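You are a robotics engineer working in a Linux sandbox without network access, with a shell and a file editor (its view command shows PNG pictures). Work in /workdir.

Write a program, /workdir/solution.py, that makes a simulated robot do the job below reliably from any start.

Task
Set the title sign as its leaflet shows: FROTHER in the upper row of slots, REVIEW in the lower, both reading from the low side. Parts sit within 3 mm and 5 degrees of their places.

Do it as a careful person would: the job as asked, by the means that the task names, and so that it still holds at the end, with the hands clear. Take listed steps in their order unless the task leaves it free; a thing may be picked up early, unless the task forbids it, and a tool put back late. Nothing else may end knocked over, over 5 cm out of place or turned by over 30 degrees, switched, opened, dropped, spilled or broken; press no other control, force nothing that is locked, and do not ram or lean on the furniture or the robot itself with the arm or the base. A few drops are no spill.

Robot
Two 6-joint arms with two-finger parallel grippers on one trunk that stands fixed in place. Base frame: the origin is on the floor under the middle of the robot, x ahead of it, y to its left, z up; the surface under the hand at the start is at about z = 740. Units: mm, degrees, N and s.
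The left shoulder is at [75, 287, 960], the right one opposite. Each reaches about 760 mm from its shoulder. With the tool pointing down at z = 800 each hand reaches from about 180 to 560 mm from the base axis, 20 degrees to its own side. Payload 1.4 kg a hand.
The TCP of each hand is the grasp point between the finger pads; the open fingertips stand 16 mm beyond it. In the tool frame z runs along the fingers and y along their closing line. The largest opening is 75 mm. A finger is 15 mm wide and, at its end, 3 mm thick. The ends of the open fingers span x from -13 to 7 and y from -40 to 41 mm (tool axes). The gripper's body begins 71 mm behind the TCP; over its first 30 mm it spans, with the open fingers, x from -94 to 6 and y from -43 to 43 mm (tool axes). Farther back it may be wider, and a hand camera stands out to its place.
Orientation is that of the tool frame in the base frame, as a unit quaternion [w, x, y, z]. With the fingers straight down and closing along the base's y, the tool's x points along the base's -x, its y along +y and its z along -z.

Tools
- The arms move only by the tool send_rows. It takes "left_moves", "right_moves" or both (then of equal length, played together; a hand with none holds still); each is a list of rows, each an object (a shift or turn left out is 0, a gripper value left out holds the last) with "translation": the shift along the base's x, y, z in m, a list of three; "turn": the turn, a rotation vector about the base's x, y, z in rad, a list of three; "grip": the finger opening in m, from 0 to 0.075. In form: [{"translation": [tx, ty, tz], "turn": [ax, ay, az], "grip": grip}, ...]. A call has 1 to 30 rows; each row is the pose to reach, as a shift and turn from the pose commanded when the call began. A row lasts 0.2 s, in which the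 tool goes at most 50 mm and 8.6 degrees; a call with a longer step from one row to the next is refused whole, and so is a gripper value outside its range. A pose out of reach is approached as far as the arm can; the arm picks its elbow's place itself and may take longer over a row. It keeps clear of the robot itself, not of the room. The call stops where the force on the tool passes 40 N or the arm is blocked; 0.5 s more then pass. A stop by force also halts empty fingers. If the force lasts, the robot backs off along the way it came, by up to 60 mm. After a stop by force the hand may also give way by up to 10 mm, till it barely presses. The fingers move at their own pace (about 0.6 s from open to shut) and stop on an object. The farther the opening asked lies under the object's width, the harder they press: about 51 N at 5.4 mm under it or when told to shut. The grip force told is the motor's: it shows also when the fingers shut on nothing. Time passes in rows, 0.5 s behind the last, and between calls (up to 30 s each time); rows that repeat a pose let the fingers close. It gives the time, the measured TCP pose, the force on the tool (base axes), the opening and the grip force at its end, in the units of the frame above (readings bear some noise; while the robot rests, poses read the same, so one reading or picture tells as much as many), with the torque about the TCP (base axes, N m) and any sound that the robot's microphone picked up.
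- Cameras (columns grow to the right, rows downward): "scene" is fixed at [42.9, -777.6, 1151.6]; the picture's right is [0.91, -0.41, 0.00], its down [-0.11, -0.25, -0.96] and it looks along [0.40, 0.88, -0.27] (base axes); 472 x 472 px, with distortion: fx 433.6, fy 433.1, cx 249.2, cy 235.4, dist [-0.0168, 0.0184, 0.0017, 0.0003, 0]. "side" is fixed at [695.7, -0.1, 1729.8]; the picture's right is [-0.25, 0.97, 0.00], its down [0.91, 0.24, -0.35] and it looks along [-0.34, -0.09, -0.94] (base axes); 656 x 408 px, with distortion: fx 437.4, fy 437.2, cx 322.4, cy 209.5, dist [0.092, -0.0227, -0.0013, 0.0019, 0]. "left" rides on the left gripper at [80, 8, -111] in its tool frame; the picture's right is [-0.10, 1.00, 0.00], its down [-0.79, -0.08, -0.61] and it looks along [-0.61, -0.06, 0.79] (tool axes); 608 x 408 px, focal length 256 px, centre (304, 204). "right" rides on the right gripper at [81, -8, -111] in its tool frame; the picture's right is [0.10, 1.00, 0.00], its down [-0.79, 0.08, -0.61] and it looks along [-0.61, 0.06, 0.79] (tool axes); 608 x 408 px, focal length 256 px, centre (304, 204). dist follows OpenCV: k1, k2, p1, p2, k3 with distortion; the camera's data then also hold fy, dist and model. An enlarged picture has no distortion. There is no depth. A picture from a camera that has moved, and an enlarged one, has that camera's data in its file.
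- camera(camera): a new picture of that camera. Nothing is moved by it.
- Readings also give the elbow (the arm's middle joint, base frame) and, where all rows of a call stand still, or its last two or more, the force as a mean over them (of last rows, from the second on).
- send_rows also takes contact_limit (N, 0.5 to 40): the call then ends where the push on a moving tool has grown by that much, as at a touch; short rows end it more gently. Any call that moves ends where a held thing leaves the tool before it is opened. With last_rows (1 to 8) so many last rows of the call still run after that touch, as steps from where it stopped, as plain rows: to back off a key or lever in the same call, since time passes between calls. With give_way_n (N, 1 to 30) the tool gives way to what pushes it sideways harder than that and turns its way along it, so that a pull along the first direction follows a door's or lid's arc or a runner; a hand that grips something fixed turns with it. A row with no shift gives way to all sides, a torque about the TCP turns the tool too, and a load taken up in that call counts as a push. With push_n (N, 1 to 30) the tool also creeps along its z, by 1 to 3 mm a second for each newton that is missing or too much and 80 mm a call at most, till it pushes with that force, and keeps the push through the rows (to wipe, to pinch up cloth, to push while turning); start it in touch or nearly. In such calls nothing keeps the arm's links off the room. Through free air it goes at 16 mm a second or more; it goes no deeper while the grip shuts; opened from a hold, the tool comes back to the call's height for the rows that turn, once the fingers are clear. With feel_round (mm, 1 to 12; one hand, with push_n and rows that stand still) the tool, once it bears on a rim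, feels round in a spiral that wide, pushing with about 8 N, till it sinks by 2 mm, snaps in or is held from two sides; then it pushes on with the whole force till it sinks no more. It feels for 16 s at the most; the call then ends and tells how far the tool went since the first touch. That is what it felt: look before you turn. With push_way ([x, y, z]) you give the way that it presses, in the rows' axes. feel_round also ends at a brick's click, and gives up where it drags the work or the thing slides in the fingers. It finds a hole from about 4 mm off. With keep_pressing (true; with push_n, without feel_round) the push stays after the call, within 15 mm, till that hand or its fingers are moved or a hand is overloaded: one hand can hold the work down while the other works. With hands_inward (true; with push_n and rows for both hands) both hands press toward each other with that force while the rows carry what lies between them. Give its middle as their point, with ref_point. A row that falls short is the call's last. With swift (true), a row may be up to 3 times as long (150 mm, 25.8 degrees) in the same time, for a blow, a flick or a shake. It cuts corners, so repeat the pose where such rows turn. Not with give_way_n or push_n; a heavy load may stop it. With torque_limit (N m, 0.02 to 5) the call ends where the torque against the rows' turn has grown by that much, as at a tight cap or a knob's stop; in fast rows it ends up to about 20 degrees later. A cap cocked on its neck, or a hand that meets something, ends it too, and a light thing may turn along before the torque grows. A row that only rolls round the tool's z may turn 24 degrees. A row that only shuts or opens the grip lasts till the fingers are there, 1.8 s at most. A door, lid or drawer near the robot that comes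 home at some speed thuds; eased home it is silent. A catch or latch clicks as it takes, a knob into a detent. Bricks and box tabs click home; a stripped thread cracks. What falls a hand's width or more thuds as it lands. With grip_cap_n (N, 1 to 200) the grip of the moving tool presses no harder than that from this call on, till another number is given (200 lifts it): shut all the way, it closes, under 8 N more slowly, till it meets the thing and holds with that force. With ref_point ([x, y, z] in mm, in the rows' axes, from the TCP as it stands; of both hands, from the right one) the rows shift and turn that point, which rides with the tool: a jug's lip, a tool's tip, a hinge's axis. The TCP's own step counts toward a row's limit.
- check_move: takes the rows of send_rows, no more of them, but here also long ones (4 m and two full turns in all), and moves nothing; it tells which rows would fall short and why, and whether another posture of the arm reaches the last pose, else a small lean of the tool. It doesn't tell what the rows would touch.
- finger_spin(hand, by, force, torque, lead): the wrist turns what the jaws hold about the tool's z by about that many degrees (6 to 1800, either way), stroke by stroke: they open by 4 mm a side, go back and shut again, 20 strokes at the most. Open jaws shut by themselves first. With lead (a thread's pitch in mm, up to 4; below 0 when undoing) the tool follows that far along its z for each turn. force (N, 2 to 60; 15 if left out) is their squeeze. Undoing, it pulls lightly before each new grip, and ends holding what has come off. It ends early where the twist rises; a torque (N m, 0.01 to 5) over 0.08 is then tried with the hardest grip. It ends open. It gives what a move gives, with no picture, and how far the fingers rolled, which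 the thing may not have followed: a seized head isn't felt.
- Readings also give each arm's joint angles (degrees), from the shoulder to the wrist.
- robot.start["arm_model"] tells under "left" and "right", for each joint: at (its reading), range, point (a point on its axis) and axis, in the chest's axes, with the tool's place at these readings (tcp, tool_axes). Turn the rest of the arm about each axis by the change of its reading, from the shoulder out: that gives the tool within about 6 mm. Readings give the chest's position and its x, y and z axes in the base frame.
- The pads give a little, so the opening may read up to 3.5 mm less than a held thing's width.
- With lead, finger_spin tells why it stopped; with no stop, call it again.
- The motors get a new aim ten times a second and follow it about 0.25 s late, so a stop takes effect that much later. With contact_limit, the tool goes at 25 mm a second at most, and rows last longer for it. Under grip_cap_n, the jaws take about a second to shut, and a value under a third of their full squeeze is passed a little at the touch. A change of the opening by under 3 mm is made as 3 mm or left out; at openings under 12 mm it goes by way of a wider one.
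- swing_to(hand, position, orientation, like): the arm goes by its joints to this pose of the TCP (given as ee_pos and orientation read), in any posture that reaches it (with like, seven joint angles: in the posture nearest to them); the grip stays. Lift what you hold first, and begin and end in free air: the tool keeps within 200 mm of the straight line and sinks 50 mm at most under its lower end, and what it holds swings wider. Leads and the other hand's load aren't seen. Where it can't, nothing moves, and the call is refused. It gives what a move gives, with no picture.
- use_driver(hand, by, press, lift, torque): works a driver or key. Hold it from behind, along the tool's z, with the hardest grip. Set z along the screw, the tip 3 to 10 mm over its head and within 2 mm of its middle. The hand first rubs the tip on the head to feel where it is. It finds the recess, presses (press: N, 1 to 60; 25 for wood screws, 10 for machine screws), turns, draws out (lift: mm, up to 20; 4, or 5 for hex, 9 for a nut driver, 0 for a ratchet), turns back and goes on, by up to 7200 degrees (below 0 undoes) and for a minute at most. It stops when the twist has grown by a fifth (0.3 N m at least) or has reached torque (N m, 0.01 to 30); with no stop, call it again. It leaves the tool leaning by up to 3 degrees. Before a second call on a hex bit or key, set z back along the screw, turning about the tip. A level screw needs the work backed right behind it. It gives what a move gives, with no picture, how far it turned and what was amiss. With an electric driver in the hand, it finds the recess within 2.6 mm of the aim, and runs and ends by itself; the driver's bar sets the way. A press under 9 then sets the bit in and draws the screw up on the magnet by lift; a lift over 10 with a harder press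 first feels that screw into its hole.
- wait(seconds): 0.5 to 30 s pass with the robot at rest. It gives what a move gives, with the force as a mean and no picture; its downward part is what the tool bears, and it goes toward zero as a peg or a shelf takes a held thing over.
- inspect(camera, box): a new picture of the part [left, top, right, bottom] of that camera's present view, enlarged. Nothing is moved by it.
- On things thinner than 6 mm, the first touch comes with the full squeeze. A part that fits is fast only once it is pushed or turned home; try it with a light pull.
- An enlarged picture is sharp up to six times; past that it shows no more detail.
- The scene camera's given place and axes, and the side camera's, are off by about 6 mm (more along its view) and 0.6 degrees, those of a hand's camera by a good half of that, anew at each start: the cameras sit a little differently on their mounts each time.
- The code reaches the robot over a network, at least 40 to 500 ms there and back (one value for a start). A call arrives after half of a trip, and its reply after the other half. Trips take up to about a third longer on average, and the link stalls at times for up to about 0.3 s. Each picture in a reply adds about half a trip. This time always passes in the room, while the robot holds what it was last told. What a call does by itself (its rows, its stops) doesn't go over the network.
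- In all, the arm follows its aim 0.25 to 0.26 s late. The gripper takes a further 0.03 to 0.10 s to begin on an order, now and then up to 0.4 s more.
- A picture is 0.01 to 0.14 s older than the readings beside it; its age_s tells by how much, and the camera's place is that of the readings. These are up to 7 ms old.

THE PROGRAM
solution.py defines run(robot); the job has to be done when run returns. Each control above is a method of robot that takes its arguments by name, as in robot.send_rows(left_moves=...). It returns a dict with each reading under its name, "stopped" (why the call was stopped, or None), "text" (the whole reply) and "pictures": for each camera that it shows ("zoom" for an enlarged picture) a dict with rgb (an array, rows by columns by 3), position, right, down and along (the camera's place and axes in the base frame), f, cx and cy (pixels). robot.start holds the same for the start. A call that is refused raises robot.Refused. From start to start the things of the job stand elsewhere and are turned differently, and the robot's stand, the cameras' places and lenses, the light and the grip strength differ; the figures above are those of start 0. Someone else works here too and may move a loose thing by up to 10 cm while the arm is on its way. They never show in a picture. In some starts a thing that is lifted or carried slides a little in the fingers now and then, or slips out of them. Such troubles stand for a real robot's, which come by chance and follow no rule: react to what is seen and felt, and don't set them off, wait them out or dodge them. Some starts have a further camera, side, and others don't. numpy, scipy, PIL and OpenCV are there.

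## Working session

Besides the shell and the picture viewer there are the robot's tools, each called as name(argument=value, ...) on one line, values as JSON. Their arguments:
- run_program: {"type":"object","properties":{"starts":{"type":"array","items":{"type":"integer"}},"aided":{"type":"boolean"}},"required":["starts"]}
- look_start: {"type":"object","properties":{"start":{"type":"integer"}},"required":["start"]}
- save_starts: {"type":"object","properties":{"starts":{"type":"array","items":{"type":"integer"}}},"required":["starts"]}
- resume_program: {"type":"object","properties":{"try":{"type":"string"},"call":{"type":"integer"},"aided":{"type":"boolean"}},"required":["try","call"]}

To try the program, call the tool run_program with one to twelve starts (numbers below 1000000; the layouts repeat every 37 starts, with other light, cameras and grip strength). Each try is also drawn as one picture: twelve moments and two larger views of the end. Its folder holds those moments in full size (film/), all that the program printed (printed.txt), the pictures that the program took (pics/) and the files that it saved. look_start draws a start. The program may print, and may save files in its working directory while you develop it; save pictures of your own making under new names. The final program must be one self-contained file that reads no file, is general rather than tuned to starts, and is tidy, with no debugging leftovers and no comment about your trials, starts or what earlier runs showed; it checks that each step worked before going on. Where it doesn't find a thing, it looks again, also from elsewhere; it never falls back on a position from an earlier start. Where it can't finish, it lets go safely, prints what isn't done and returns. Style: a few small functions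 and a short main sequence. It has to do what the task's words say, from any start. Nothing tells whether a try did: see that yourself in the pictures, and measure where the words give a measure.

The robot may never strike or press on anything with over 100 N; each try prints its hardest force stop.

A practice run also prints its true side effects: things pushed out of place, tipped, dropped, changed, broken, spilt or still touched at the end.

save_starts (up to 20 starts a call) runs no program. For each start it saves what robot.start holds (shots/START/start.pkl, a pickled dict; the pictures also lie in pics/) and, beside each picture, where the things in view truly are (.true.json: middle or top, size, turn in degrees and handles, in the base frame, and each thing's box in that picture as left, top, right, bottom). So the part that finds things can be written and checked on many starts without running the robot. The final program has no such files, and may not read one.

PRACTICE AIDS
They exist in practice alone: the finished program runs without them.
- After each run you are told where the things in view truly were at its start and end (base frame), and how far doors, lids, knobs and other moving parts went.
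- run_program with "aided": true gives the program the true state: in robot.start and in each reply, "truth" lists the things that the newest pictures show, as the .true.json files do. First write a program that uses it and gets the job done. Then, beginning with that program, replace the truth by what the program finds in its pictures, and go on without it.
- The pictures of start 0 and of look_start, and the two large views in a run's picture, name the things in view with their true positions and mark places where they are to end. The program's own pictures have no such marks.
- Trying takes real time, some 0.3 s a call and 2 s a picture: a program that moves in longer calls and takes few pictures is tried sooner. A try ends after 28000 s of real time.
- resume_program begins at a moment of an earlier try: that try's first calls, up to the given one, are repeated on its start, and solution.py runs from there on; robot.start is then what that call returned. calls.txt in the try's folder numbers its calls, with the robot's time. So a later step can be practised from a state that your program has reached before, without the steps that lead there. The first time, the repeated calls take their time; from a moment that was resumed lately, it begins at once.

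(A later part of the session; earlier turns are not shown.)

View /workdir/v/a.jpg

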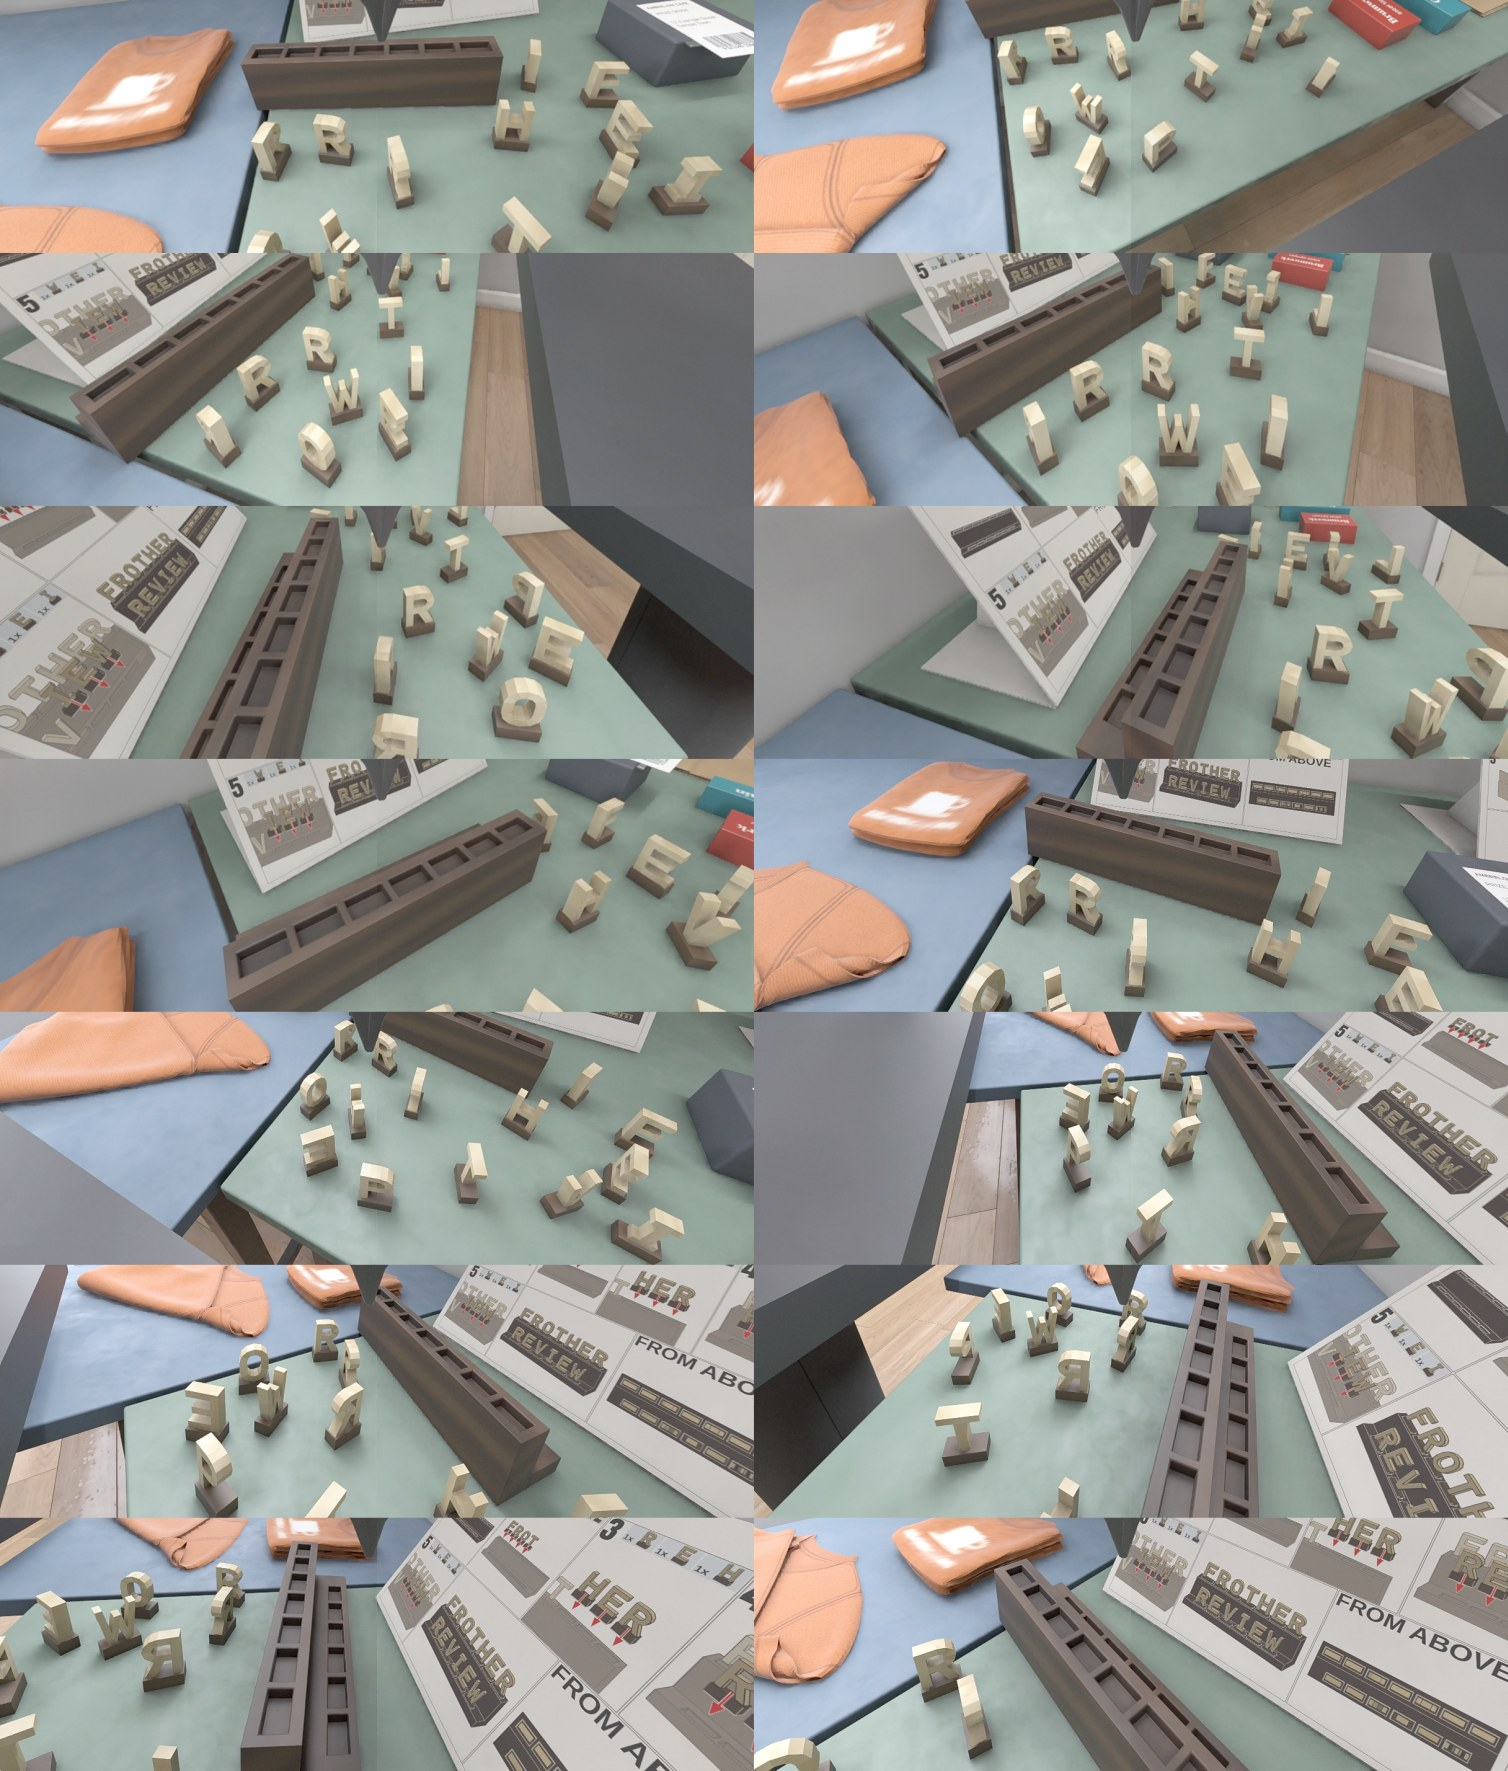

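```bash
cd /workdir; ls; wc -l src/*.py dev_*.py; cat mk.sh; cat src/a_arm.py src/b_shapes.py
```

```text
__pycache__
bak
cache
cal.pkl
cal12.pkl
core.py
dev.py
fing.pkl
kin.py
letters.pkl
lib0.py
lib7.py
mk.sh
mounts.pkl
o0
o1
pics
plot.py
reg.pkl
replay.py
runs
sh.py
shots
solution.py
src
start0
t1.py
t10.py
t11.py
t12.py
t13.py
t14.py
t15.py
t16.py
t17.py
t18.py
t18b.py
t19.py
t2.py
t20.py
t21.py
t22.py
t23.py
t24.py
t25.py
t26.py
t27.py
t28.py
t29.py
t3.py
t30.py
t31.py
t4.py
t5.py
t6.py
t7.py
t8.py
t9.py
v
vis0.py
  109 src/a_arm.py
  129 src/b_shapes.py
  148 src/c_sight.py
  143 src/d_arm.py
   39 src/dev_common.py
   21 src/dev_dither.py
   30 src/dev_ins.py
   18 src/dev_lag.py
   15 src/dev_stair.py
   59 src/dev_survey.py
   41 src/dev_survey2.py
   17 src/dev_try1.py
   89 src/e_survey.py
   54 src/f_room.py
  106 src/g_letters.py
   96 src/h_survey.py
   71 src/i_plan.py
   98 src/j_work.py
 1283 total
#!/bin/sh
# usage: mk.sh [dev parts]
cd /workdir/src && cat [a-z]_*.py "$@" > ../solution.py
"""Sets the title sign: FROTHER in the upper row of slots, REVIEW in the lower.

Poses are 4 x 4 matrices in mm. A letter's frame has x along its reading direction, y toward its
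back and z up from its sole; the sign base's frame is laid out the same way.
"""
import itertools

import cv2
import numpy as np
from numpy.linalg import inv, norm
from scipy import ndimage
from scipy.optimize import least_squares
from scipy.sparse import csr_array
from scipy.sparse.csgraph import dijkstra
from scipy.spatial import ConvexHull
from scipy.spatial.transform import Rotation

TABLE = 740.0
CORNER, CELLS = np.array([60.0, -600.0]), (1200, 780)  # the map of the table: its origin, its size in mm (y, x)


class Trouble(Exception):
    """A step could not be done or did not work."""


# ---------------------------------------------------------------- poses

def shift(x=0.0, y=0.0, z=0.0):
    pose = np.eye(4)
    pose[:3, 3] = x, y, z
    return pose


def twist(six):
    """The pose of a shift (mm) and a rotation vector (rad)."""
    pose = shift(*six[:3])
    pose[:3, :3] = cv2.Rodrigues(np.array(six[3:], float))[0]
    return pose


def untwist(pose):
    return np.r_[pose[:3, 3], Rotation.from_matrix(pose[:3, :3]).as_rotvec()]


def turn(x=0.0, y=0.0, z=0.0):
    return twist(np.radians([0, 0, 0, x, y, z]))


def standing(x, y, yaw):
    return shift(x, y, TABLE) @ turn(z=yaw)


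def heading(pose):
    return np.degrees(np.arctan2(pose[1, 0], pose[0, 0]))


def apply(pose, points):
    return points @ np.swapaxes(pose[..., :3, :3], -1, -2) + pose[..., None, :3, 3]


def blend(a, b, parts):
    """The poses on the straight way from a (left out) to b."""
    step = untwist(inv(a) @ b)
    return [a @ twist(step * (i + 1) / parts) for i in range(parts)]


def pointing(position, azimuth, tilt):
    """A tool pose that points `tilt` degrees off straight down, toward `azimuth`."""
    return shift(*position) @ turn(z=azimuth) @ turn(y=180 - tilt)


# ---------------------------------------------------------------- kinematics
# Joints, in degrees: pan, shoulder, elbow bend, wrist pitch, wrist yaw, roll.

UPPER_ARM, FOREARM, WRIST, CRANK, SHOULDER_OUT = 264.0, 252.2, 74.0, 13.76, 20.0
WRIST_TO_TCP = np.array([44.0, 0.0, 166.3])
LOWEST = np.array([-120, -45, 0, -88, -88, -118])
HIGHEST = np.array([120, 118, 150, 88, 88, 118])


def forward(shoulder, q):
    upper, fore, hand = np.radians(np.cumsum([q[1], q[2], q[3] + CRANK]))
    out, up = np.array([UPPER_ARM, FOREARM, WRIST]) @ [[np.sin(a), np.cos(a)] for a in (upper, fore, hand)]
    wrist = shift(*shoulder) @ turn(z=q[0]) @ shift(SHOULDER_OUT + out, 0, up)
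    return wrist @ turn(y=np.degrees(hand)) @ turn(x=q[4]) @ turn(z=q[5]) @ shift(*WRIST_TO_TCP)


def inverse(shoulder, poses):
    """Joints for one pose or a stack of them; the elbow bend is negative out of reach."""
    axes = poses[..., :3, :3]
    x, y, z = np.moveaxis(poses[..., :3, 3] - axes @ WRIST_TO_TCP - shoulder, -1, 0)
    pan = np.arctan2(y, x)
    cos, sin = np.cos(pan)[..., None], np.sin(pan)[..., None]
    out, across = cos * axes[..., 0, :] + sin * axes[..., 1, :], cos * axes[..., 1, :] - sin * axes[..., 0, :]
    hand = np.arctan2(out[..., 2], axes[..., 2, 2]) % (2 * np.pi)
    r, h = np.hypot(x, y) - SHOULDER_OUT - WRIST * np.sin(hand), z - WRIST * np.cos(hand)
    cos_bend = (r * r + h * h - UPPER_ARM ** 2 - FOREARM ** 2) / (2 * UPPER_ARM * FOREARM)
    bend = np.arccos(np.clip(cos_bend, -1, 1))
    upper = np.arctan2(r, h) - np.arctan2(FOREARM * np.sin(bend), UPPER_ARM + FOREARM * np.cos(bend))
    q = [pan, upper, bend - np.sqrt(2 * np.maximum(cos_bend - 1, 0)), hand - upper - bend - np.radians(CRANK),
         -np.arcsin(np.clip(across[..., 2], -1, 1)), np.arctan2(across[..., 0], across[..., 1])]
    return np.degrees(np.stack(q, -1))


def slack(q):
    """Degrees left before a joint's end, a straight elbow or a folded wrist."""
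    keep_off = np.array([0, 0, 16, 0, 12, 0])
    return np.minimum(q - LOWEST - keep_off, HIGHEST - keep_off - q).min(-1)



# ---------------------------------------------------------------- shapes

def box(x0, x1, y0, y1, z0, z1):
    return np.array(list(itertools.product((x0, x1), (y0, y1), (z0, z1))), float)


class Shape:
    """A union of convex pieces, with points `spacing` apart along its sharp edges."""

    def __init__(self, pieces, spacing):
        self.pieces, self.corners = pieces, np.vstack(pieces)
        self.middle = (self.corners.min(0) + self.corners.max(0)) / 2
        self.radius = norm(self.corners - self.middle, axis=1).max()
        hulls = [ConvexHull(piece) for piece in pieces]
        faces = [np.unique(hull.equations.round(5) + 0.0, axis=0) for hull in hulls]
        self.planes = np.array([np.resize(f, (max(map(len, faces)), 4)) for f in faces], np.float32)
        samples = []
        for hull in hulls:
            for (i, k), j in np.ndenumerate(hull.neighbors):
                one, other = hull.equations[[i, j], :3]
                if j > i and one @ other < 0.95:
                    a, b = hull.points[np.delete(hull.simplices[i], k)]
                    count = max(1, round(norm(b - a) / spacing))
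                    samples += [(a + (b - a) * (n + 0.5) / count, (b - a) / norm(b - a), one, other)
                                for n in range(count)]
        points, ways, one, other = np.array(samples).transpose(1, 0, 2)
        cos = (one * other).sum(1, keepdims=True)
        outer = np.all([self.gap(points + 0.05 * a - 0.2 * (b - cos * a) / np.sqrt(1 - cos * cos)) > 0
                        for a, b in ((one, other), (other, one))], axis=0)
        self.points, self.ways, self.faces = points[outer], ways[outer], np.array([one[outer], other[outer]])
        self.creases = (cos[outer, 0] < 0.8) & (self.faces[..., 2].min(0) < 0.5)

    def facing(self, eye):
        """Points and directions of the contours and creases that are turned toward the eye."""
        one, other = ((eye - self.points) * self.faces).sum(2) > 0
        chosen = (one != other) | one & self.creases
        return self.points[chosen], self.ways[chosen]

    def heights(self, points):
        heights = self.planes[..., :3].reshape(-1, 3) @ points.astype(np.float32).T
        return heights.reshape(*self.planes.shape[:2], -1) + self.planes[..., 3:]

    def gap(self, points):
        """How far each point lies outside (a lower bound; negative inside)."""
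        return self.heights(points).max(1).min(0)

    def hides(self, points, eye):
        ways = (eye - points) / norm(eye - points, axis=1, keepdims=True)
        hidden = norm(np.cross(self.middle - points, ways), axis=1) < self.radius
        if hidden.any():
            near, far = self.heights((points + 0.4 * ways)[hidden]), self.heights(eye[None])
            part = near / (near - far + 1e-9)
            enter = np.where(near > 0, np.where(far > 0, 2, part), 0).max(1)
            hidden[hidden] = (enter < np.where((near <= 0) & (far > 0), part, 1).min(1)).any(0)
        return hidden


def letter_shapes():
    def stroke(*corners):
        return np.array([[x, y, FOOT_HEIGHT + z] for x, z in corners for y in (-6, 6)], float)

    def bar(x0, x1, z0, z1):
        return stroke((x0, z0), (x1, z0), (x1, z1), (x0, z1))

    def slant(top, bottom, width, height=46):
        return stroke((top, height), (top + width, height), (bottom + width, 0), (bottom, 0))

    def bow(x, z, radius, first):
        angles = np.radians(np.arange(first, first + 181, 30))
        return [stroke(*[(x + r * np.cos(a), z + r * np.sin(a)) for a in pair for r in (radius, radius - 8)])
                for pair in zip(angles, angles[1:])]

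    def mirrored(*strokes):
        return [s * [side, 1, 1] for s in strokes for side in (1, -1)]

    stem, sole = bar(-16, -8, 0, 46), bar(-8, 16, 0, 8)
    f = [stem, bar(-8, 16, 38, 46), bar(-8, 11, 19, 27)]
    p = [stem, bar(-8, 2.5, 38, 46), bar(-8, 2.5, 19, 27), *bow(2.5, 32.5, 13.5, -90)]
    glyphs = dict(F=f, E=f + [sole], P=p, R=p + [slant(-3, 7, 9, 21)], L=[stem, sole],
                  T=[bar(-16, 16, 38, 46), bar(-4, 4, 0, 38)], H=mirrored(stem) + [bar(-8, 8, 19, 27)],
                  I=[bar(-10, 10, 0, 8), bar(-4, 4, 8, 38), bar(-10, 10, 38, 46)],
                  O=bow(0, 30, 16, 0) + bow(0, 16, 16, 180) + mirrored(bar(8, 16, 16, 30)),
                  V=mirrored(slant(-16, -4.4, 8.8)), W=mirrored(slant(-17.5, -11, 6.6), slant(-3.3, -11, 6.6, 34)),
                  blank=[bar(-16, 16, 0, 46)], foot=[])
    return {name: Shape([FOOT] + strokes, 2.5) for name, strokes in glyphs.items()}


def base_shape():
    def wall(x0, x1, y0, y1, top, bevels):
        crown = np.array([x0, x1, y0, y1]) + 0.9 * np.array(bevels)
        return np.vstack([box(x0, x1, y0, y1, top - SLOT_DEPTH, top - 0.9), box(*crown, top, top)])

    pieces = []
    for (word, y, top), (y0, y1) in zip(ROWS, ((5, 45), (-45, 5))):
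        xs = [-156, *[slot_x(word, i) + half for i in range(len(word)) for half in (-18.2, 18.2)], 156]
        pieces += [box(-156, 156, y0, y1, 1.7, top - SLOT_DEPTH), wall(-156, 156, y0, y - 9.7, top, (0, 0, 0, -1)),
                   wall(-156, 156, y + 9.7, y1, top, (0, 0, 1, 0))]
        pieces += [wall(a, b, y0, y1, top, (a > -156, -1 * (b < 156), 0, 0)) for a, b in zip(xs[::2], xs[1::2])]
    return Shape(pieces, 5)


def slot_x(word, index):
    return 43 * (index - (len(word) - 1) / 2)


def finger_shape(side):
    sections = [(-5.7, 5.6, 0.15, 2.7, 16), (-18, 6.2, 0.15, 5.4, 1), (-27.6, 6.6, 0.6, 7.2, -10),
                (-36.8, 7.4, 1.1, 10.6, -20), (-45, 8, 1.4, 18.4, -35), (-66, 11, 2, 29, -71)]
    rings = [box(x0, x1, side * y0, side * y1, z, z) for x0, x1, y0, y1, z in sections]
    return Shape([np.vstack(pair) for pair in zip(rings, rings[1:])], 2)


ROWS = [("FROTHER", 25, 82), ("REVIEW", -27, 22)]  # word, y of its slots, height of its step
SLOT_DEPTH, FOOT_HEIGHT, LETTER_HEIGHT = 12, 16, 62
FOOT = box(-17.5, 17.5, -9, 9, 0.3, FOOT_HEIGHT)
SHAPES = dict(letter_shapes(), base=base_shape(), left=finger_shape(1), right=finger_shape(-1),
              palm=Shape([box(-94, 12, -48, 48, -160, -71)], 10))


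class Thing:
    def __init__(self, name, pose):
        self.name, self.shape, self.pose = name, SHAPES[name], pose


def gripper(tool, opening):
    return [Thing("left", tool @ shift(y=opening / 2)), Thing("right", tool @ shift(y=-opening / 2)),
            Thing("palm", tool)]wc: 'dev_*.py': No such file or directory
```

```bash
cd /workdir; cat src/c_sight.py src/d_arm.py
```

```text
# ---------------------------------------------------------------- fitting shapes to pictures

class View:
    """A picture, where it was taken from, and the gripper's parts that stand in it."""

    def __init__(self, picture, pose, hand=()):
        self.rgb, self.pose, self.focal = picture["rgb"], pose, picture["f"]
        self.centre = np.array([picture["cx"], picture["cy"]]) - 0.5
        self.hand = [(part.name, inv(pose) @ part.pose) for part in hand]
        smooth = cv2.GaussianBlur(self.rgb.astype(np.float32), (0, 0), 0.8)
        light = 8 * (cv2.blur(smooth.mean(2), (21, 21))[..., None] + 20)
        self.slopes = [cv2.Sobel(smooth, -1, 1, 0) / light, cv2.Sobel(smooth, -1, 0, 1) / light]
        self.grain = np.median(norm(self.slopes[0][::4, ::4], axis=2))

    def pixels(self, points):
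        local = apply(inv(self.pose), points)
        return local[..., :2] / np.maximum(local[..., 2:], 1) * self.focal + self.centre

    def flatten(self, image, height, cell=1):
        """The image laid on the map of the table at that height (0 where it doesn't reach)."""
        lens = np.array([[self.focal, 0, self.centre[0]], [0, self.focal, self.centre[1]], [0, 0, 1]])
        plane = np.array([[cell, 0, CORNER[0]], [0, cell, CORNER[1]], [0, 0, TABLE + height], [0, 0, 1]])
        x, y, depth = (np.arange(CELLS[1] // cell, dtype=np.float32) * a + np.arange(CELLS[0] // cell, dtype=np.float32)[:, None] * b + c
                       for a, b, c in (lens @ inv(self.pose)[:3] @ plane).astype(np.float32))
        depth = np.maximum(depth, 1e-3)
        return cv2.remap(image, x / depth, y / depth, cv2.INTER_LINEAR)

    def shows(self, points, others):
        pixels = self.pixels(points)
        shown = ((pixels > 2) & (pixels < np.array(self.rgb.shape[1::-1]) - 3)).all(1)
        for thing in [*others, *[Thing(name, self.pose @ pose) for name, pose in self.hand]]:
            if shown.any():
                into = inv(thing.pose)
                shown[shown] = ~thing.shape.hides(apply(into, points[shown]), (into @ self.pose)[:3, 3])
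        return shown


def camera_pose(picture):
    u, _, v = np.linalg.svd(np.column_stack([picture["right"], picture["down"], picture["along"]]))
    pose = shift(*picture["position"])
    pose[:3, :3] = u @ v
    return pose


def sample(image, pixels):
    grid = pixels.astype(np.float32).reshape(len(pixels), -1, 2)
    values = cv2.remap(image, grid, None, cv2.INTER_LINEAR, borderMode=cv2.BORDER_REPLICATE)
    return values.reshape(*pixels.shape[:-1], *image.shape[2:])


def outline(view, thing, others=()):
    """Points on the thing's visible edges, their pixels, and the edges' normals in the picture."""
    points, ways = thing.shape.facing((inv(thing.pose) @ view.pose)[:3, 3])
    points, ahead = apply(thing.pose, points), apply(thing.pose, points + ways)
    shown = view.shows(points, [thing] + [t for t in others if t is not thing])
    pixels = view.pixels(points[shown])
    ways = view.pixels(ahead[shown]) - pixels
    return points[shown], pixels, ways[:, ::-1] * [1, -1] / norm(ways, axis=1, keepdims=True)


def edges_across(view, pixels, normals, reach):
    """Offsets (px) and strengths (0 to 1) of the picture's edges along each normal."""
    steps, ways = np.arange(-reach - 1, reach + 2), normals[:, ::-1] * [1, -1]
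    grid = (pixels[:, None] + steps[:, None] * normals[:, None])[:, :, None] + [[-1.5], [0], [1.5]] * ways[:, None, None]
    slope_x, slope_y = (sample(slope, grid).mean(2) for slope in view.slopes)
    across, along = (norm(slope_x * d[:, None, :1] + slope_y * d[:, None, 1:], axis=2) for d in (normals, ways))
    before, here, after = across[:, :-2], across[:, 1:-1], across[:, 2:]
    contrast = np.maximum(here - 1.5 * along[:, 1:-1] - view.grain, 0) * ((here > before) & (here >= after))
    nudge = np.clip((before - after) / (2 * (before - 2 * here + after) - 1e-9), -0.5, 0.5)
    return steps[1:-1] + nudge, contrast / (contrast + 0.02)


def edge_terms(view, thing, others, pivot, reach):
    """For each outline point: nearby edges, and its motion (px) per twist of the thing about the pivot."""
    points, pixels, normals = outline(view, thing, others)
    if not len(points):
        return np.zeros((0, 2 * reach + 1)), np.zeros((0, 2 * reach + 1)), np.zeros((0, 6))
    local = apply(inv(view.pose), points)
    pull = np.c_[normals, -(normals * local[:, :2]).sum(1) / local[:, 2]] * view.focal / local[:, 2:]
    pull = pull @ (inv(pivot) @ view.pose)[:3, :3].T
    return *edges_across(view, pixels, normals, reach), np.c_[pull, np.cross(apply(inv(pivot), points), pull)]


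class Fit:
    """Moves things rigidly together till their outlines lie on the pictures' edges; they stay unchanged.

    `spread` tells how far (mm, degrees) they may be off in the first one's frame. `move` is the
    motion found, `pose` the first one's new pose, and `support` the mean strength of the edges met.
    """

    def __init__(self, views, things, spread, reaches=(8, 5, 3), others=()):
        prior = np.diag(np.r_[spread[:3], np.radians(spread[3:])] ** -2.0)
        self.move, self.pose = np.eye(4), things[0].pose
        others = [thing for thing in others if thing not in things]
        for reach in reaches:
            moved = [Thing(thing.name, self.move @ thing.pose) for thing in things]
            terms = [edge_terms(view, thing, moved + others, self.pose, reach) for view in views for thing in moved]
            offsets, strengths, motion = map(np.concatenate, zip(*terms))
            so_far, step = untwist(inv(things[0].pose) @ self.pose), np.zeros(6)
            for width in np.geomspace(reach / 2, max(reach / 5, 0.7), 6):
                weights = strengths * np.exp(-0.5 * ((offsets - (motion @ step)[:, None]) / width) ** 2)
                weights /= (weights.sum(1, keepdims=True) + 0.15) * (2 * width) ** 2
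                self.certainty = motion.T * weights.sum(1) @ motion
                step = np.linalg.solve(self.certainty + prior, motion.T @ (weights * offsets).sum(1) - prior @ so_far)
            self.pose = self.pose @ twist(step)
            self.move = self.pose @ inv(things[0].pose)
        met = (strengths * np.exp(-0.5 * (offsets - (motion @ step)[:, None]) ** 2)).max(1)
        self.count, self.support = len(met), met.sum() / (len(met) + 10)


def edge_maps(rgb, shrink):
    """Reduced maps, one for each of eight directions, that stand out where the picture has such edges."""
    small = cv2.resize(np.log(rgb + np.float32(20)), None, fx=1 / shrink, fy=1 / shrink, interpolation=cv2.INTER_AREA)
    slope_x, slope_y = cv2.Sobel(small, -1, 1, 0) / 8, cv2.Sobel(small, -1, 0, 1) / 8
    maps = []
    for angle in np.arange(8, dtype=np.float32) * np.float32(np.pi / 8):
        across, along = (norm(slope_x * np.cos(a) + slope_y * np.sin(a), axis=2) for a in (angle, angle + np.pi / 2))
        contrast = np.maximum(across - 1.5 * along, 0)
        strength = contrast / (contrast + 0.03)
        maps.append(cv2.GaussianBlur(strength, (0, 0), 0.8) - cv2.GaussianBlur(strength, (0, 0), 5))
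    return np.array(maps)


def direction_bins(normals):
    return np.round(np.arctan2(normals[:, 1], normals[:, 0]) * 8 / np.pi).astype(int) % 8


def rough_moves(views, things, degrees):
    """Motions of the things that may make up for a camera aimed that far off, the likeliest first."""
    camera, shrink = views[0].pose, max(2, round(views[0].focal / 170))
    span = int(views[0].focal * np.radians(degrees) / shrink)
    maps = [np.pad(edge_maps(view.rgb, shrink), ((0, 0), (span, span + 1), (span, span + 1))) for view in views]
    ray = (inv(camera) @ things[0].pose)[:3, 3]
    ray, found = ray / norm(ray), []
    for roll, depth in itertools.product(np.radians(degrees) * np.linspace(-0.5, 0.5, 5), (-12, 0, 12)):
        change = twist(np.r_[depth * ray, roll * ray])
        moved = [Thing(thing.name, camera @ change @ inv(camera) @ thing.pose) for thing in things]
        votes = np.zeros((2 * span + 1, 2 * span + 1), np.float32)
        for (view, edges), thing in itertools.product(zip(views, maps), moved):
            _, pixels, normals = outline(view, thing)
            for (x, y), direction in zip(((pixels + 0.5) / shrink).astype(int), direction_bins(normals)):
                votes += edges[direction, y:y + 2 * span + 1, x:x + 2 * span + 1]
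        y, x = np.unravel_index(votes.argmax(), votes.shape)
        aim = ray + np.array([x - span, y - span, 0]) * shrink * ray[2] / views[0].focal
        found.append((votes.max(), camera @ twist(np.r_[0, 0, 0, np.cross(ray, aim / norm(aim))]) @ change @ inv(camera)))
    return [move for _, move in sorted(found, key=lambda pair: -pair[0])]


# ---------------------------------------------------------------- the arms

# A sway that dies out leaves each joint in the middle of its friction and play; NOD sways only up and down.
SWAY, NOD = np.array([0.6, 0.9, 0.3, 0.4, 0.4, 0.4]), np.array([0, 0.9, 0.3, 0.4, 0, 0])
DYING = (-1.5, 1.25, -1, 0.75, -0.5, 0.25, 0)
PICTURE = np.array([608, 408])
TRAVEL = 975  # height of the TCP at which a hanging letter clears the full sign


class Arm:
    """An arm with its camera. Poses are true ones as far as `calibrate` has found the arm's errors."""

    def __init__(self, robot, name):
        self.robot, self.name, self.side = robot, name, 1 if name == "left" else -1
        self.shoulder = np.array([60.0, 300.0 * self.side, 0.0]) + robot.start["chest position"]
        self.errors = np.zeros(12)  # joint offsets, shift of the shoulder, turn of the camera about the TCP
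        self.drift = np.eye(4)  # what a close look has shown to be left of them at this posture
        self.knows_fingers, self.tint = False, None
        self.read(robot.start)
        self.aim = self.joints
        self.full = robot.start["pictures"][name]
        self.mount = inv(forward(self.shoulder, self.joints)) @ camera_pose(self.full)
        self.rest = inverse(self.shoulder, pointing([380, 360 * self.side, 1090], 10 * self.side, 40))

    def read(self, reply):
        angles = np.delete(reply[self.name + "_joint angles"], 2) - [0, 0, CRANK, 0, 90, 0]
        self.joints = angles * [-self.side, 1, 1, 1, -self.side, -self.side]
        self.opening = reply[self.name + "_gripper_width"]

    def pose_at(self, joints, errors=None):
        errors = self.errors if errors is None else errors
        return self.drift @ forward(self.shoulder + errors[6:9], joints + errors[:6])

    def camera_at(self, joints, errors=None):
        errors = self.errors if errors is None else errors
        return self.pose_at(joints, errors) @ turn(*errors[9:]) @ self.mount

    @property
    def pose(self):
        return self.pose_at(self.joints)

    def solve(self, poses):
        return inverse(self.shoulder + self.errors[6:9], inv(self.drift) @ poses) - self.errors[:6]

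    def slack(self, poses):
        return slack(self.solve(poses))

    def spaced(self, path, start, step):
        """The path with joint positions added, so that the tool moves `step` mm and 7 degrees at most between them."""
        aims = []
        for a, b in zip([start, *path], path):
            fine = [forward(self.shoulder, a + (b - a) * part) for part in np.linspace(0, 1, 9)]
            moves = np.array([untwist(inv(p) @ q) for p, q in zip(fine, fine[1:])])
            count = int(8 * max(norm(moves[:, :3], axis=1).max() / step, norm(moves[:, 3:], axis=1).max() / 0.13)) + 1
            aims += [a + (b - a) * (i + 1) / count for i in range(count)]
        return aims

    def send(self, aims, grip=None, **options):
        aims = self.spaced(aims, self.aim, 42)
        for first in range(0, len(aims), 30):
            start = forward(self.shoulder, self.aim)
            poses = [forward(self.shoulder, aim) for aim in aims[first:first + 30]]
            rows = [dict(translation=list((pose - start)[:3, 3] / 1000), turn=list(untwist(pose @ inv(start))[3:]),
                         **({} if grip is None else dict(grip=grip / 1000))) for pose in poses]
            reply = self.robot.send_rows(**{self.name + "_moves": rows}, **options)
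            self.read(reply)
            self.aim = aims[first + len(rows) - 1]
            if reply["stopped"]:
                self.regain()
                raise Trouble(f"the {self.name} arm was stopped: {reply['stopped']}")

    def regain(self):
        """After a stop the commanded pose is unknown, so command a known one just above."""
        self.aim = self.solve(self.above(self.pose, 10))
        pose = forward(self.shoulder, self.aim)
        x, y, z, w = Rotation.from_matrix(pose[:3, :3]).as_quat()
        self.read(self.robot.swing_to(hand=self.name, position=list(pose[:3, 3]), orientation=[w, x, y, z]))

    def drive(self, path, grip=None):
        self.send(path + path[-1:], grip)

    def line(self, start, goal, step):
        """Joint positions along a straight way, `step` mm apart."""
        path = self.solve(np.array(blend(start, goal, int(distance(start, goal) / step) + 1)))
        if slack(path).min() < -9:
            raise Trouble(f"the {self.name} arm can't reach")
        return list(path)

    def glide(self, goal, step=12, sway=None, by=None):
        """Moves straight to the goal, after settling at the pose `by` if there is one."""
        start, path = self.pose_at(self.aim), []
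        if by is not None:
            start, path = by, settled(self.line(start, by, 15), SWAY)
        self.drive(settled(path + self.line(start, goal, step), sway))

    def grip(self, opening, force=200):
        self.send([self.aim] * 2, opening, grip_cap_n=force)

    def above(self, pose, height):
        """The pose raised by `height`, and leant outward as far as it takes to stay in reach."""
        out = pose[:3, 3] - self.shoulder
        axis = np.array([out[1], -out[0], 0]) / norm(out[:2])
        poses = np.array([shift(*pose[:3, 3] + [0, 0, height]) @ turn(*lean * axis) @ shift(*-pose[:3, 3]) @ pose
                          for lean in range(0, 41, 2)])
        return poses[np.minimum(self.slack(poses), 1).argmax()]

    def column(self, pose, height):
        """Joint positions on the way down from the travel height to `height` over the pose."""
        return [self.solve(self.above(pose, h)) for h in [*np.arange(TRAVEL - pose[2, 3], height + 15, -40), height]]

    def way_up(self):
        path = self.column(self.pose, 20)[::-1] if self.pose[2, 3] < TRAVEL - 25 else [self.aim]
        self.drift = np.eye(4)
        return path

    def travel(self, pose, height, grip=None):
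        self.drive(settled(self.way_up() + self.column(pose, height), SWAY), grip)

    def park(self):
        if abs(self.joints - self.rest).max() > 5:
            self.drive(self.way_up() + [self.rest])

    def look(self, points=None, area=None):
        """An enlarged view of the points, or of an area of the full picture."""
        camera = self.camera_at(self.joints)
        if area is None:
            local = apply(inv(camera), points)
            pixels = local[:, :2] / np.maximum(local[:, 2:], 20) * self.full["f"] + PICTURE / 2
            size = PICTURE * np.clip((np.ptp(pixels, axis=0) / PICTURE).max() + 0.06, 0.25, 1)
            corner = np.clip((pixels.min(0) + pixels.max(0) - size) / 2, 0, PICTURE - size)
            area = [*corner, *corner + size]
        picture = self.robot.inspect(camera=self.name, box=[int(n) for n in area])["pictures"]["zoom"]
        return View(picture, camera, gripper(camera @ inv(self.mount), self.opening))


def settled(path, sway):
    return path if sway is None else path + [path[-1] + part * sway for part in DYING]


def distance(a, b):
    return norm((a - b)[:3, 3])
```

```bash
cd /workdir; cat src/e_survey.py src/f_room.py src/g_letters.py
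```

```text
# ---------------------------------------------------------------- finding the base, calibrating the arms

def base_guesses(views, cell=3, span=60):
    """Poses at which the base's level edges match the pictures of one camera, the likeliest first."""
    levels, maps = np.array([0, ROWS[1][2], ROWS[0][2]]), []
    for level in levels:
        cover = sum(view.flatten(np.ones(view.rgb.shape[:2], np.float32), level) for view in views)
        flat = sum(view.flatten(view.rgb.astype(np.float32), level) for view in views) / (cover[..., None] + 1e-3)
        inside = cv2.erode(cv2.resize(np.minimum(cover, 1), None, fx=1 / cell, fy=1 / cell), np.ones((5, 5)))
        maps.append(np.pad(edge_maps(flat, cell) * inside, ((0, 0), (span, span), (span, span))))
    shape, (rows, columns), found = SHAPES["base"], np.array(CELLS) // cell, []
    for yaw in np.arange(0, 360, 2):
        eye = (inv(standing(550, 0, yaw)) @ views[0].pose)[:3, 3]
        points, ways = (a[::2] for a in shape.facing(eye))
        off = abs(points[:, 2:] - levels)
        keep = (off.min(1) < 0.5) & ~shape.hides(points, eye)
        spots = np.round(apply(turn(z=yaw), points[keep])[:, :2] / cell).astype(int) + span
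        votes = np.zeros((rows, columns), np.float32)
        for level, direction, (x, y) in zip(off[keep].argmin(1), direction_bins(apply(turn(z=yaw + 90), ways[keep])), spots):
            votes += maps[level][direction, y:y + rows, x:x + columns]
        y, x = np.unravel_index(votes.argmax(), votes.shape)
        found.append((votes.max(), standing(*CORNER + cell * np.array([x, y]) + 1, yaw)))
    return [pose for _, pose in sorted(found, key=lambda pair: -pair[0])]


def best(fits):
    return max(fits, key=lambda fit: fit.support * fit.count ** 0.5)


def upright(pose):
    return standing(*pose[:2, 3], heading(pose))


def find_base(views):
    fit = best(Fit(views, [Thing("base", pose)], [8, 8, 6, 0.5, 0.5, 3], (12, 7, 4, 3))
               for pose in base_guesses(views)[:16])
    if fit.support < 0.3:
        raise Trouble("the sign base is not to be seen")
    return fit


class Stop:
    """The views that an arm took from one posture."""

    def __init__(self, arm, views):
        self.arm, self.joints, self.views = arm, arm.joints, views

    def put(self, camera):
        for view in self.views:
            view.pose = camera


def calibrate(arm, stops, things, rough=False):
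    """Fits the arm's errors so that its camera sees the things where they stand."""
    anchor, sightings = things[0].pose, []
    for stop in stops:
        stop.put(arm.camera_at(stop.joints))
        if rough:
            fit = best(Fit(stop.views, [Thing("base", move @ anchor)], [20, 20, 20, 4, 4, 4])
                       for move in rough_moves(stop.views, things, 10)[:4])
        else:
            fit = Fit(stop.views, things, [5, 5, 5, 1, 1, 1], (10, 6, 4, 3))
        if fit.support > 0.45 and fit.count > 200:
            doubt = inv(fit.certainty + 1e-6 * np.eye(6)) + np.diag([1.5, 1.5, 1.5, 0.004, 0.004, 0.004]) ** 2
            sightings.append((stop.joints, inv(stop.views[0].pose) @ fit.pose, np.linalg.cholesky(inv(doubt)).T))
    if len(sightings) < 3:
        raise Trouble(f"the {arm.name} camera doesn't find the sign base")
    usual = np.array([1, 1.2, 1, 3, 3, 3, 20, 15, 4, 0.3, 0.3, 0.3])

    def misfit(scaled):
        return np.concatenate([weigh @ untwist(inv(anchor) @ arm.camera_at(joints, scaled * usual) @ seen)
                               for joints, seen, weigh in sightings] + [scaled])

    start = least_squares(misfit, arm.errors / usual, loss="soft_l1").x
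    arm.errors = least_squares(misfit, start, loss="cauchy", f_scale=2).x * usual
    for stop in stops:
        stop.put(arm.camera_at(stop.joints))


def find_fingers(arm, view):
    """Corrects the camera's place on the hand by where it sees the open fingers."""
    tool, view.hand = view.pose @ inv(arm.mount), []
    hands = [gripper(tool @ shift(x, y, z), arm.opening) for x in (-4, 4) for y in (-4, 0, 4) for z in (-6, 2)]
    fit = best(Fit([view], hand[:2], [3, 3, 4, 0.3, 0.3, 0.3], (20, 12, 7, 4, 3), hand) for hand in hands)
    if fit.support > 0.38:
        arm.mount = inv(fit.pose @ shift(y=-arm.opening / 2)) @ view.pose
    return fit.support > 0.38


# ---------------------------------------------------------------- room for the hand

def skin(corners, spacing):
    """Points all over the faces of a block given by eight corners in the order of box()."""
    cube = corners.reshape(2, 2, 2, 3)
    counts = [int(np.ceil(norm(np.diff(cube, axis=a), axis=-1).max() / spacing)) + 1 for a in range(3)]
    parts = np.stack(np.meshgrid(*[np.linspace(0, 1, n) for n in counts], indexing="ij"), -1).reshape(-1, 3)
    parts = parts[((parts == 0) | (parts == 1)).any(1)]
    return np.einsum("ni,nj,nk,ijkc->nc", *np.stack([1 - parts.T, parts.T], -1), cube)


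FINGER_SKIN = np.vstack([skin(np.stack([piece[:8:2], piece[8::2]], 1), 5) for piece in SHAPES["left"].pieces])
BODY_SKIN = np.vstack([skin(block, 11) for block in (
    box(-98, 16, -52, 52, -104, -68), box(-80, -8, -36, 36, -230, -104), box(-12, 80, -12, 12, -138, -116),
    apply(shift(88, 0, -121) @ turn(y=-37), box(-16, 16, -25, 25, -16, 16)))])


def hand_skin(opening):
    finger = FINGER_SKIN + [0, opening / 2, 0]
    return np.vstack([finger, finger * [1, -1, 1], BODY_SKIN])


def height_map(things):
    heights = np.zeros(CELLS, np.uint8)
    blocks = [(thing.pose, block) for thing in things for block in outer_blocks(thing)]
    for corners in sorted((apply(*block) for block in blocks), key=lambda corners: corners[:, 2].max()):
        shadow = cv2.convexHull(np.round(corners[:, :2] - CORNER).astype(np.int32))
        cv2.fillConvexPoly(heights, shadow, int(corners[:, 2].max() - TABLE))
    return heights


def outer_blocks(thing):
    if thing.name == "base":
        return [box(-156, 156, -45, 5, 0, 22), box(-156, 156, 5, 45, 0, 82)]
    half = 11 if thing.pose[2, 3] > TABLE + 8 else thing.shape.corners[8:, 0].max()  # the slots leave room for a finger
    return [FOOT, box(-half, half, -6, 6, 0, LETTER_HEIGHT)]


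class Room:
    """Tells how much room points have when they come straight down to their places."""
    MARGINS = (0, 1, 2, 4, 7, 10)

    def __init__(self, heights):
        self.maps = [cv2.dilate(heights, cv2.getStructuringElement(cv2.MORPH_ELLIPSE, (2 * m + 1,) * 2))
                     for m in self.MARGINS]

    def around(self, poses, points):
        """The widest margin (mm) that the points keep at each pose; -1 where they collide."""
        placed = apply(poses, points)
        x, y = np.moveaxis(np.clip(np.round(placed[..., :2] - CORNER), 0, np.array(CELLS[::-1]) - 1).astype(int), -1, 0)
        free = [(placed[..., 2] - TABLE - m > heights[y, x]).all(-1) for m, heights in zip(self.MARGINS, self.maps)]
        return np.array([-1, *self.MARGINS])[np.sum(free, 0)]


# ---------------------------------------------------------------- finding the letters

def tints(view):
    logs = np.log(cv2.GaussianBlur(view.rgb.astype(np.float32), (0, 0), 1.2) + 10)
    return logs[..., ::2] - logs[..., 1:2]


def table_tint(views):
    """The commonest tint that one camera sees on the table before the robot."""
    spots = np.array(list(itertools.product(range(280, 600, 8), range(-220, 160, 8), [TABLE])))
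    seen = np.vstack([sample(tints(view), view.pixels(spots))[view.shows(spots, [])] for view in views])
    crowd = (norm(seen[::7, None] - seen[::23], axis=2) < 0.03).sum(1)
    return np.median(seen[norm(seen - seen[::7][crowd.argmax()], axis=1) < 0.06], axis=0)


def colours(view):
    """How much each pixel looks like brass, and like bare table."""
    red, blue = np.moveaxis(tints(view) - view.table, -1, 0)
    brass = np.exp(-((red + 0.4 * blue - 0.19) / 0.07) ** 4 - ((blue + 0.17) / 0.17) ** 4)
    return np.dstack([np.maximum(brass, 0.7 * (view.rgb[..., 0] > 250)), np.exp(-((red ** 2 + blue ** 2) / 0.007) ** 2)])


def unshaded(view, base, height, cell):
    """Where the view shows the map at that height, past the base."""
    shown = view.flatten(np.ones(view.rgb.shape[:2], np.float32), height, cell)
    eye = view.pose[:3, 3] - [0, 0, TABLE + height]
    for block in outer_blocks(base):
        if block[:, 2].max() > height:
            corners = apply(base.pose, block) - [0, 0, TABLE + height]
            shadow = eye + (corners - eye) * eye[2] / (eye[2] - np.maximum(corners[:, 2:], 0))
            cv2.fillConvexPoly(shown, cv2.convexHull(((shadow[:, :2] - CORNER) / cell).astype(np.int32)), 0)
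    return shown


def carve(views, base, heights, cell=2):
    """For each height the share of the views in which a place of the map looks like brass, and like table."""
    votes = np.zeros((len(heights), CELLS[0] // cell, CELLS[1] // cell, 3), np.float32)
    for view in views:
        image = cv2.dilate(np.dstack([colours(view), np.ones(view.rgb.shape[:2])]).astype(np.float32), np.ones((3, 3)))
        for layer, height in zip(votes, heights):
            layer += view.flatten(image, height, cell) * unshaded(view, base, height, cell)[..., None]
    return votes[..., :2] / (votes[..., 2:] + 0.4), votes[..., 2]


ON_TABLE = [5, 5, 0.3, 0.1, 0.1, 12]  # how far a standing letter may be off its guess
SYMMETRIC, LOPSIDED = "HIOTVW", "EFLPR"


def merit(fit):
    return (fit.support - 0.25) * (fit.count + 10)


def showing(views, pose, things):
    return [view for view in views if view.shows(apply(pose, box(-9, 9, -9, 9, 25, 60)), things[:1]).any()]


def near(things, pose, reach=170):
    return [thing for thing in things if distance(thing.pose, pose) < reach + thing.shape.radius]


def readings(views, pose, others, reaches=(5, 3)):
    """The fits of all letters, either way round, at about that pose, the best first."""
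    trials = [Thing(name, pose @ turn(z=yaw)) for name in SYMMETRIC + LOPSIDED for yaw in (0, 180)[:1 + (name in LOPSIDED)]]
    fits = [(Fit(views, [trial], ON_TABLE, reaches, others), trial.name) for trial in trials]
    return sorted([(merit(fit), Thing(name, fit.pose)) for fit, name in fits], key=lambda pair: -pair[0])


def brass_spots(views, base):
    shares, seen = carve(views, base, (22, 30, 38, 46, 54))
    brass = cv2.GaussianBlur((shares[..., 0] ** 3).mean(0), (0, 0), 3)
    green = carve(views, base, (0,))[0][0, ..., 1] > 0.4
    peaks = (brass == ndimage.maximum_filter(brass, 25)) & (brass > 0.06) & ndimage.maximum_filter(green, 31)
    return [(CORNER + 2 * np.array([x, y]), brass[y, x]) for y, x in np.argwhere(peaks)]


def first_guesses(views, base):
    letters = []
    for spot, brass in brass_spots(views, base):
        close = showing(views, standing(*spot, 0), [base])
        if close:
            foot = max((Fit(close, [Thing("foot", standing(*spot, yaw))], ON_TABLE, (14, 8, 5, 3), [base])
                        for yaw in range(0, 180, 30)), key=merit)
            if foot.support > 0.25 or brass > 0.25:
                letters.append(Thing("foot", upright(foot.pose)))
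    return letters


def name_letters(views, base, guesses, reaches):
    letters = []
    for guess in guesses:
        others = [base] + [thing for thing in near(guesses, guess.pose) if thing is not guess]
        found = readings(showing(views, guess.pose, [base]), guess.pose, others, reaches)
        found[0][1].found = found
        letters.append(found[0][1])
    return letters


def align(views, things):
    """Shifts the views of one camera so that they show the things where they stand."""
    fit = Fit(views, things, [3, 3, 3, 0.5, 0.5, 0.5], (8, 5, 3))
    if fit.support > 0.35:
        for view in views:
            view.pose = inv(fit.move) @ view.pose
    return fit
```

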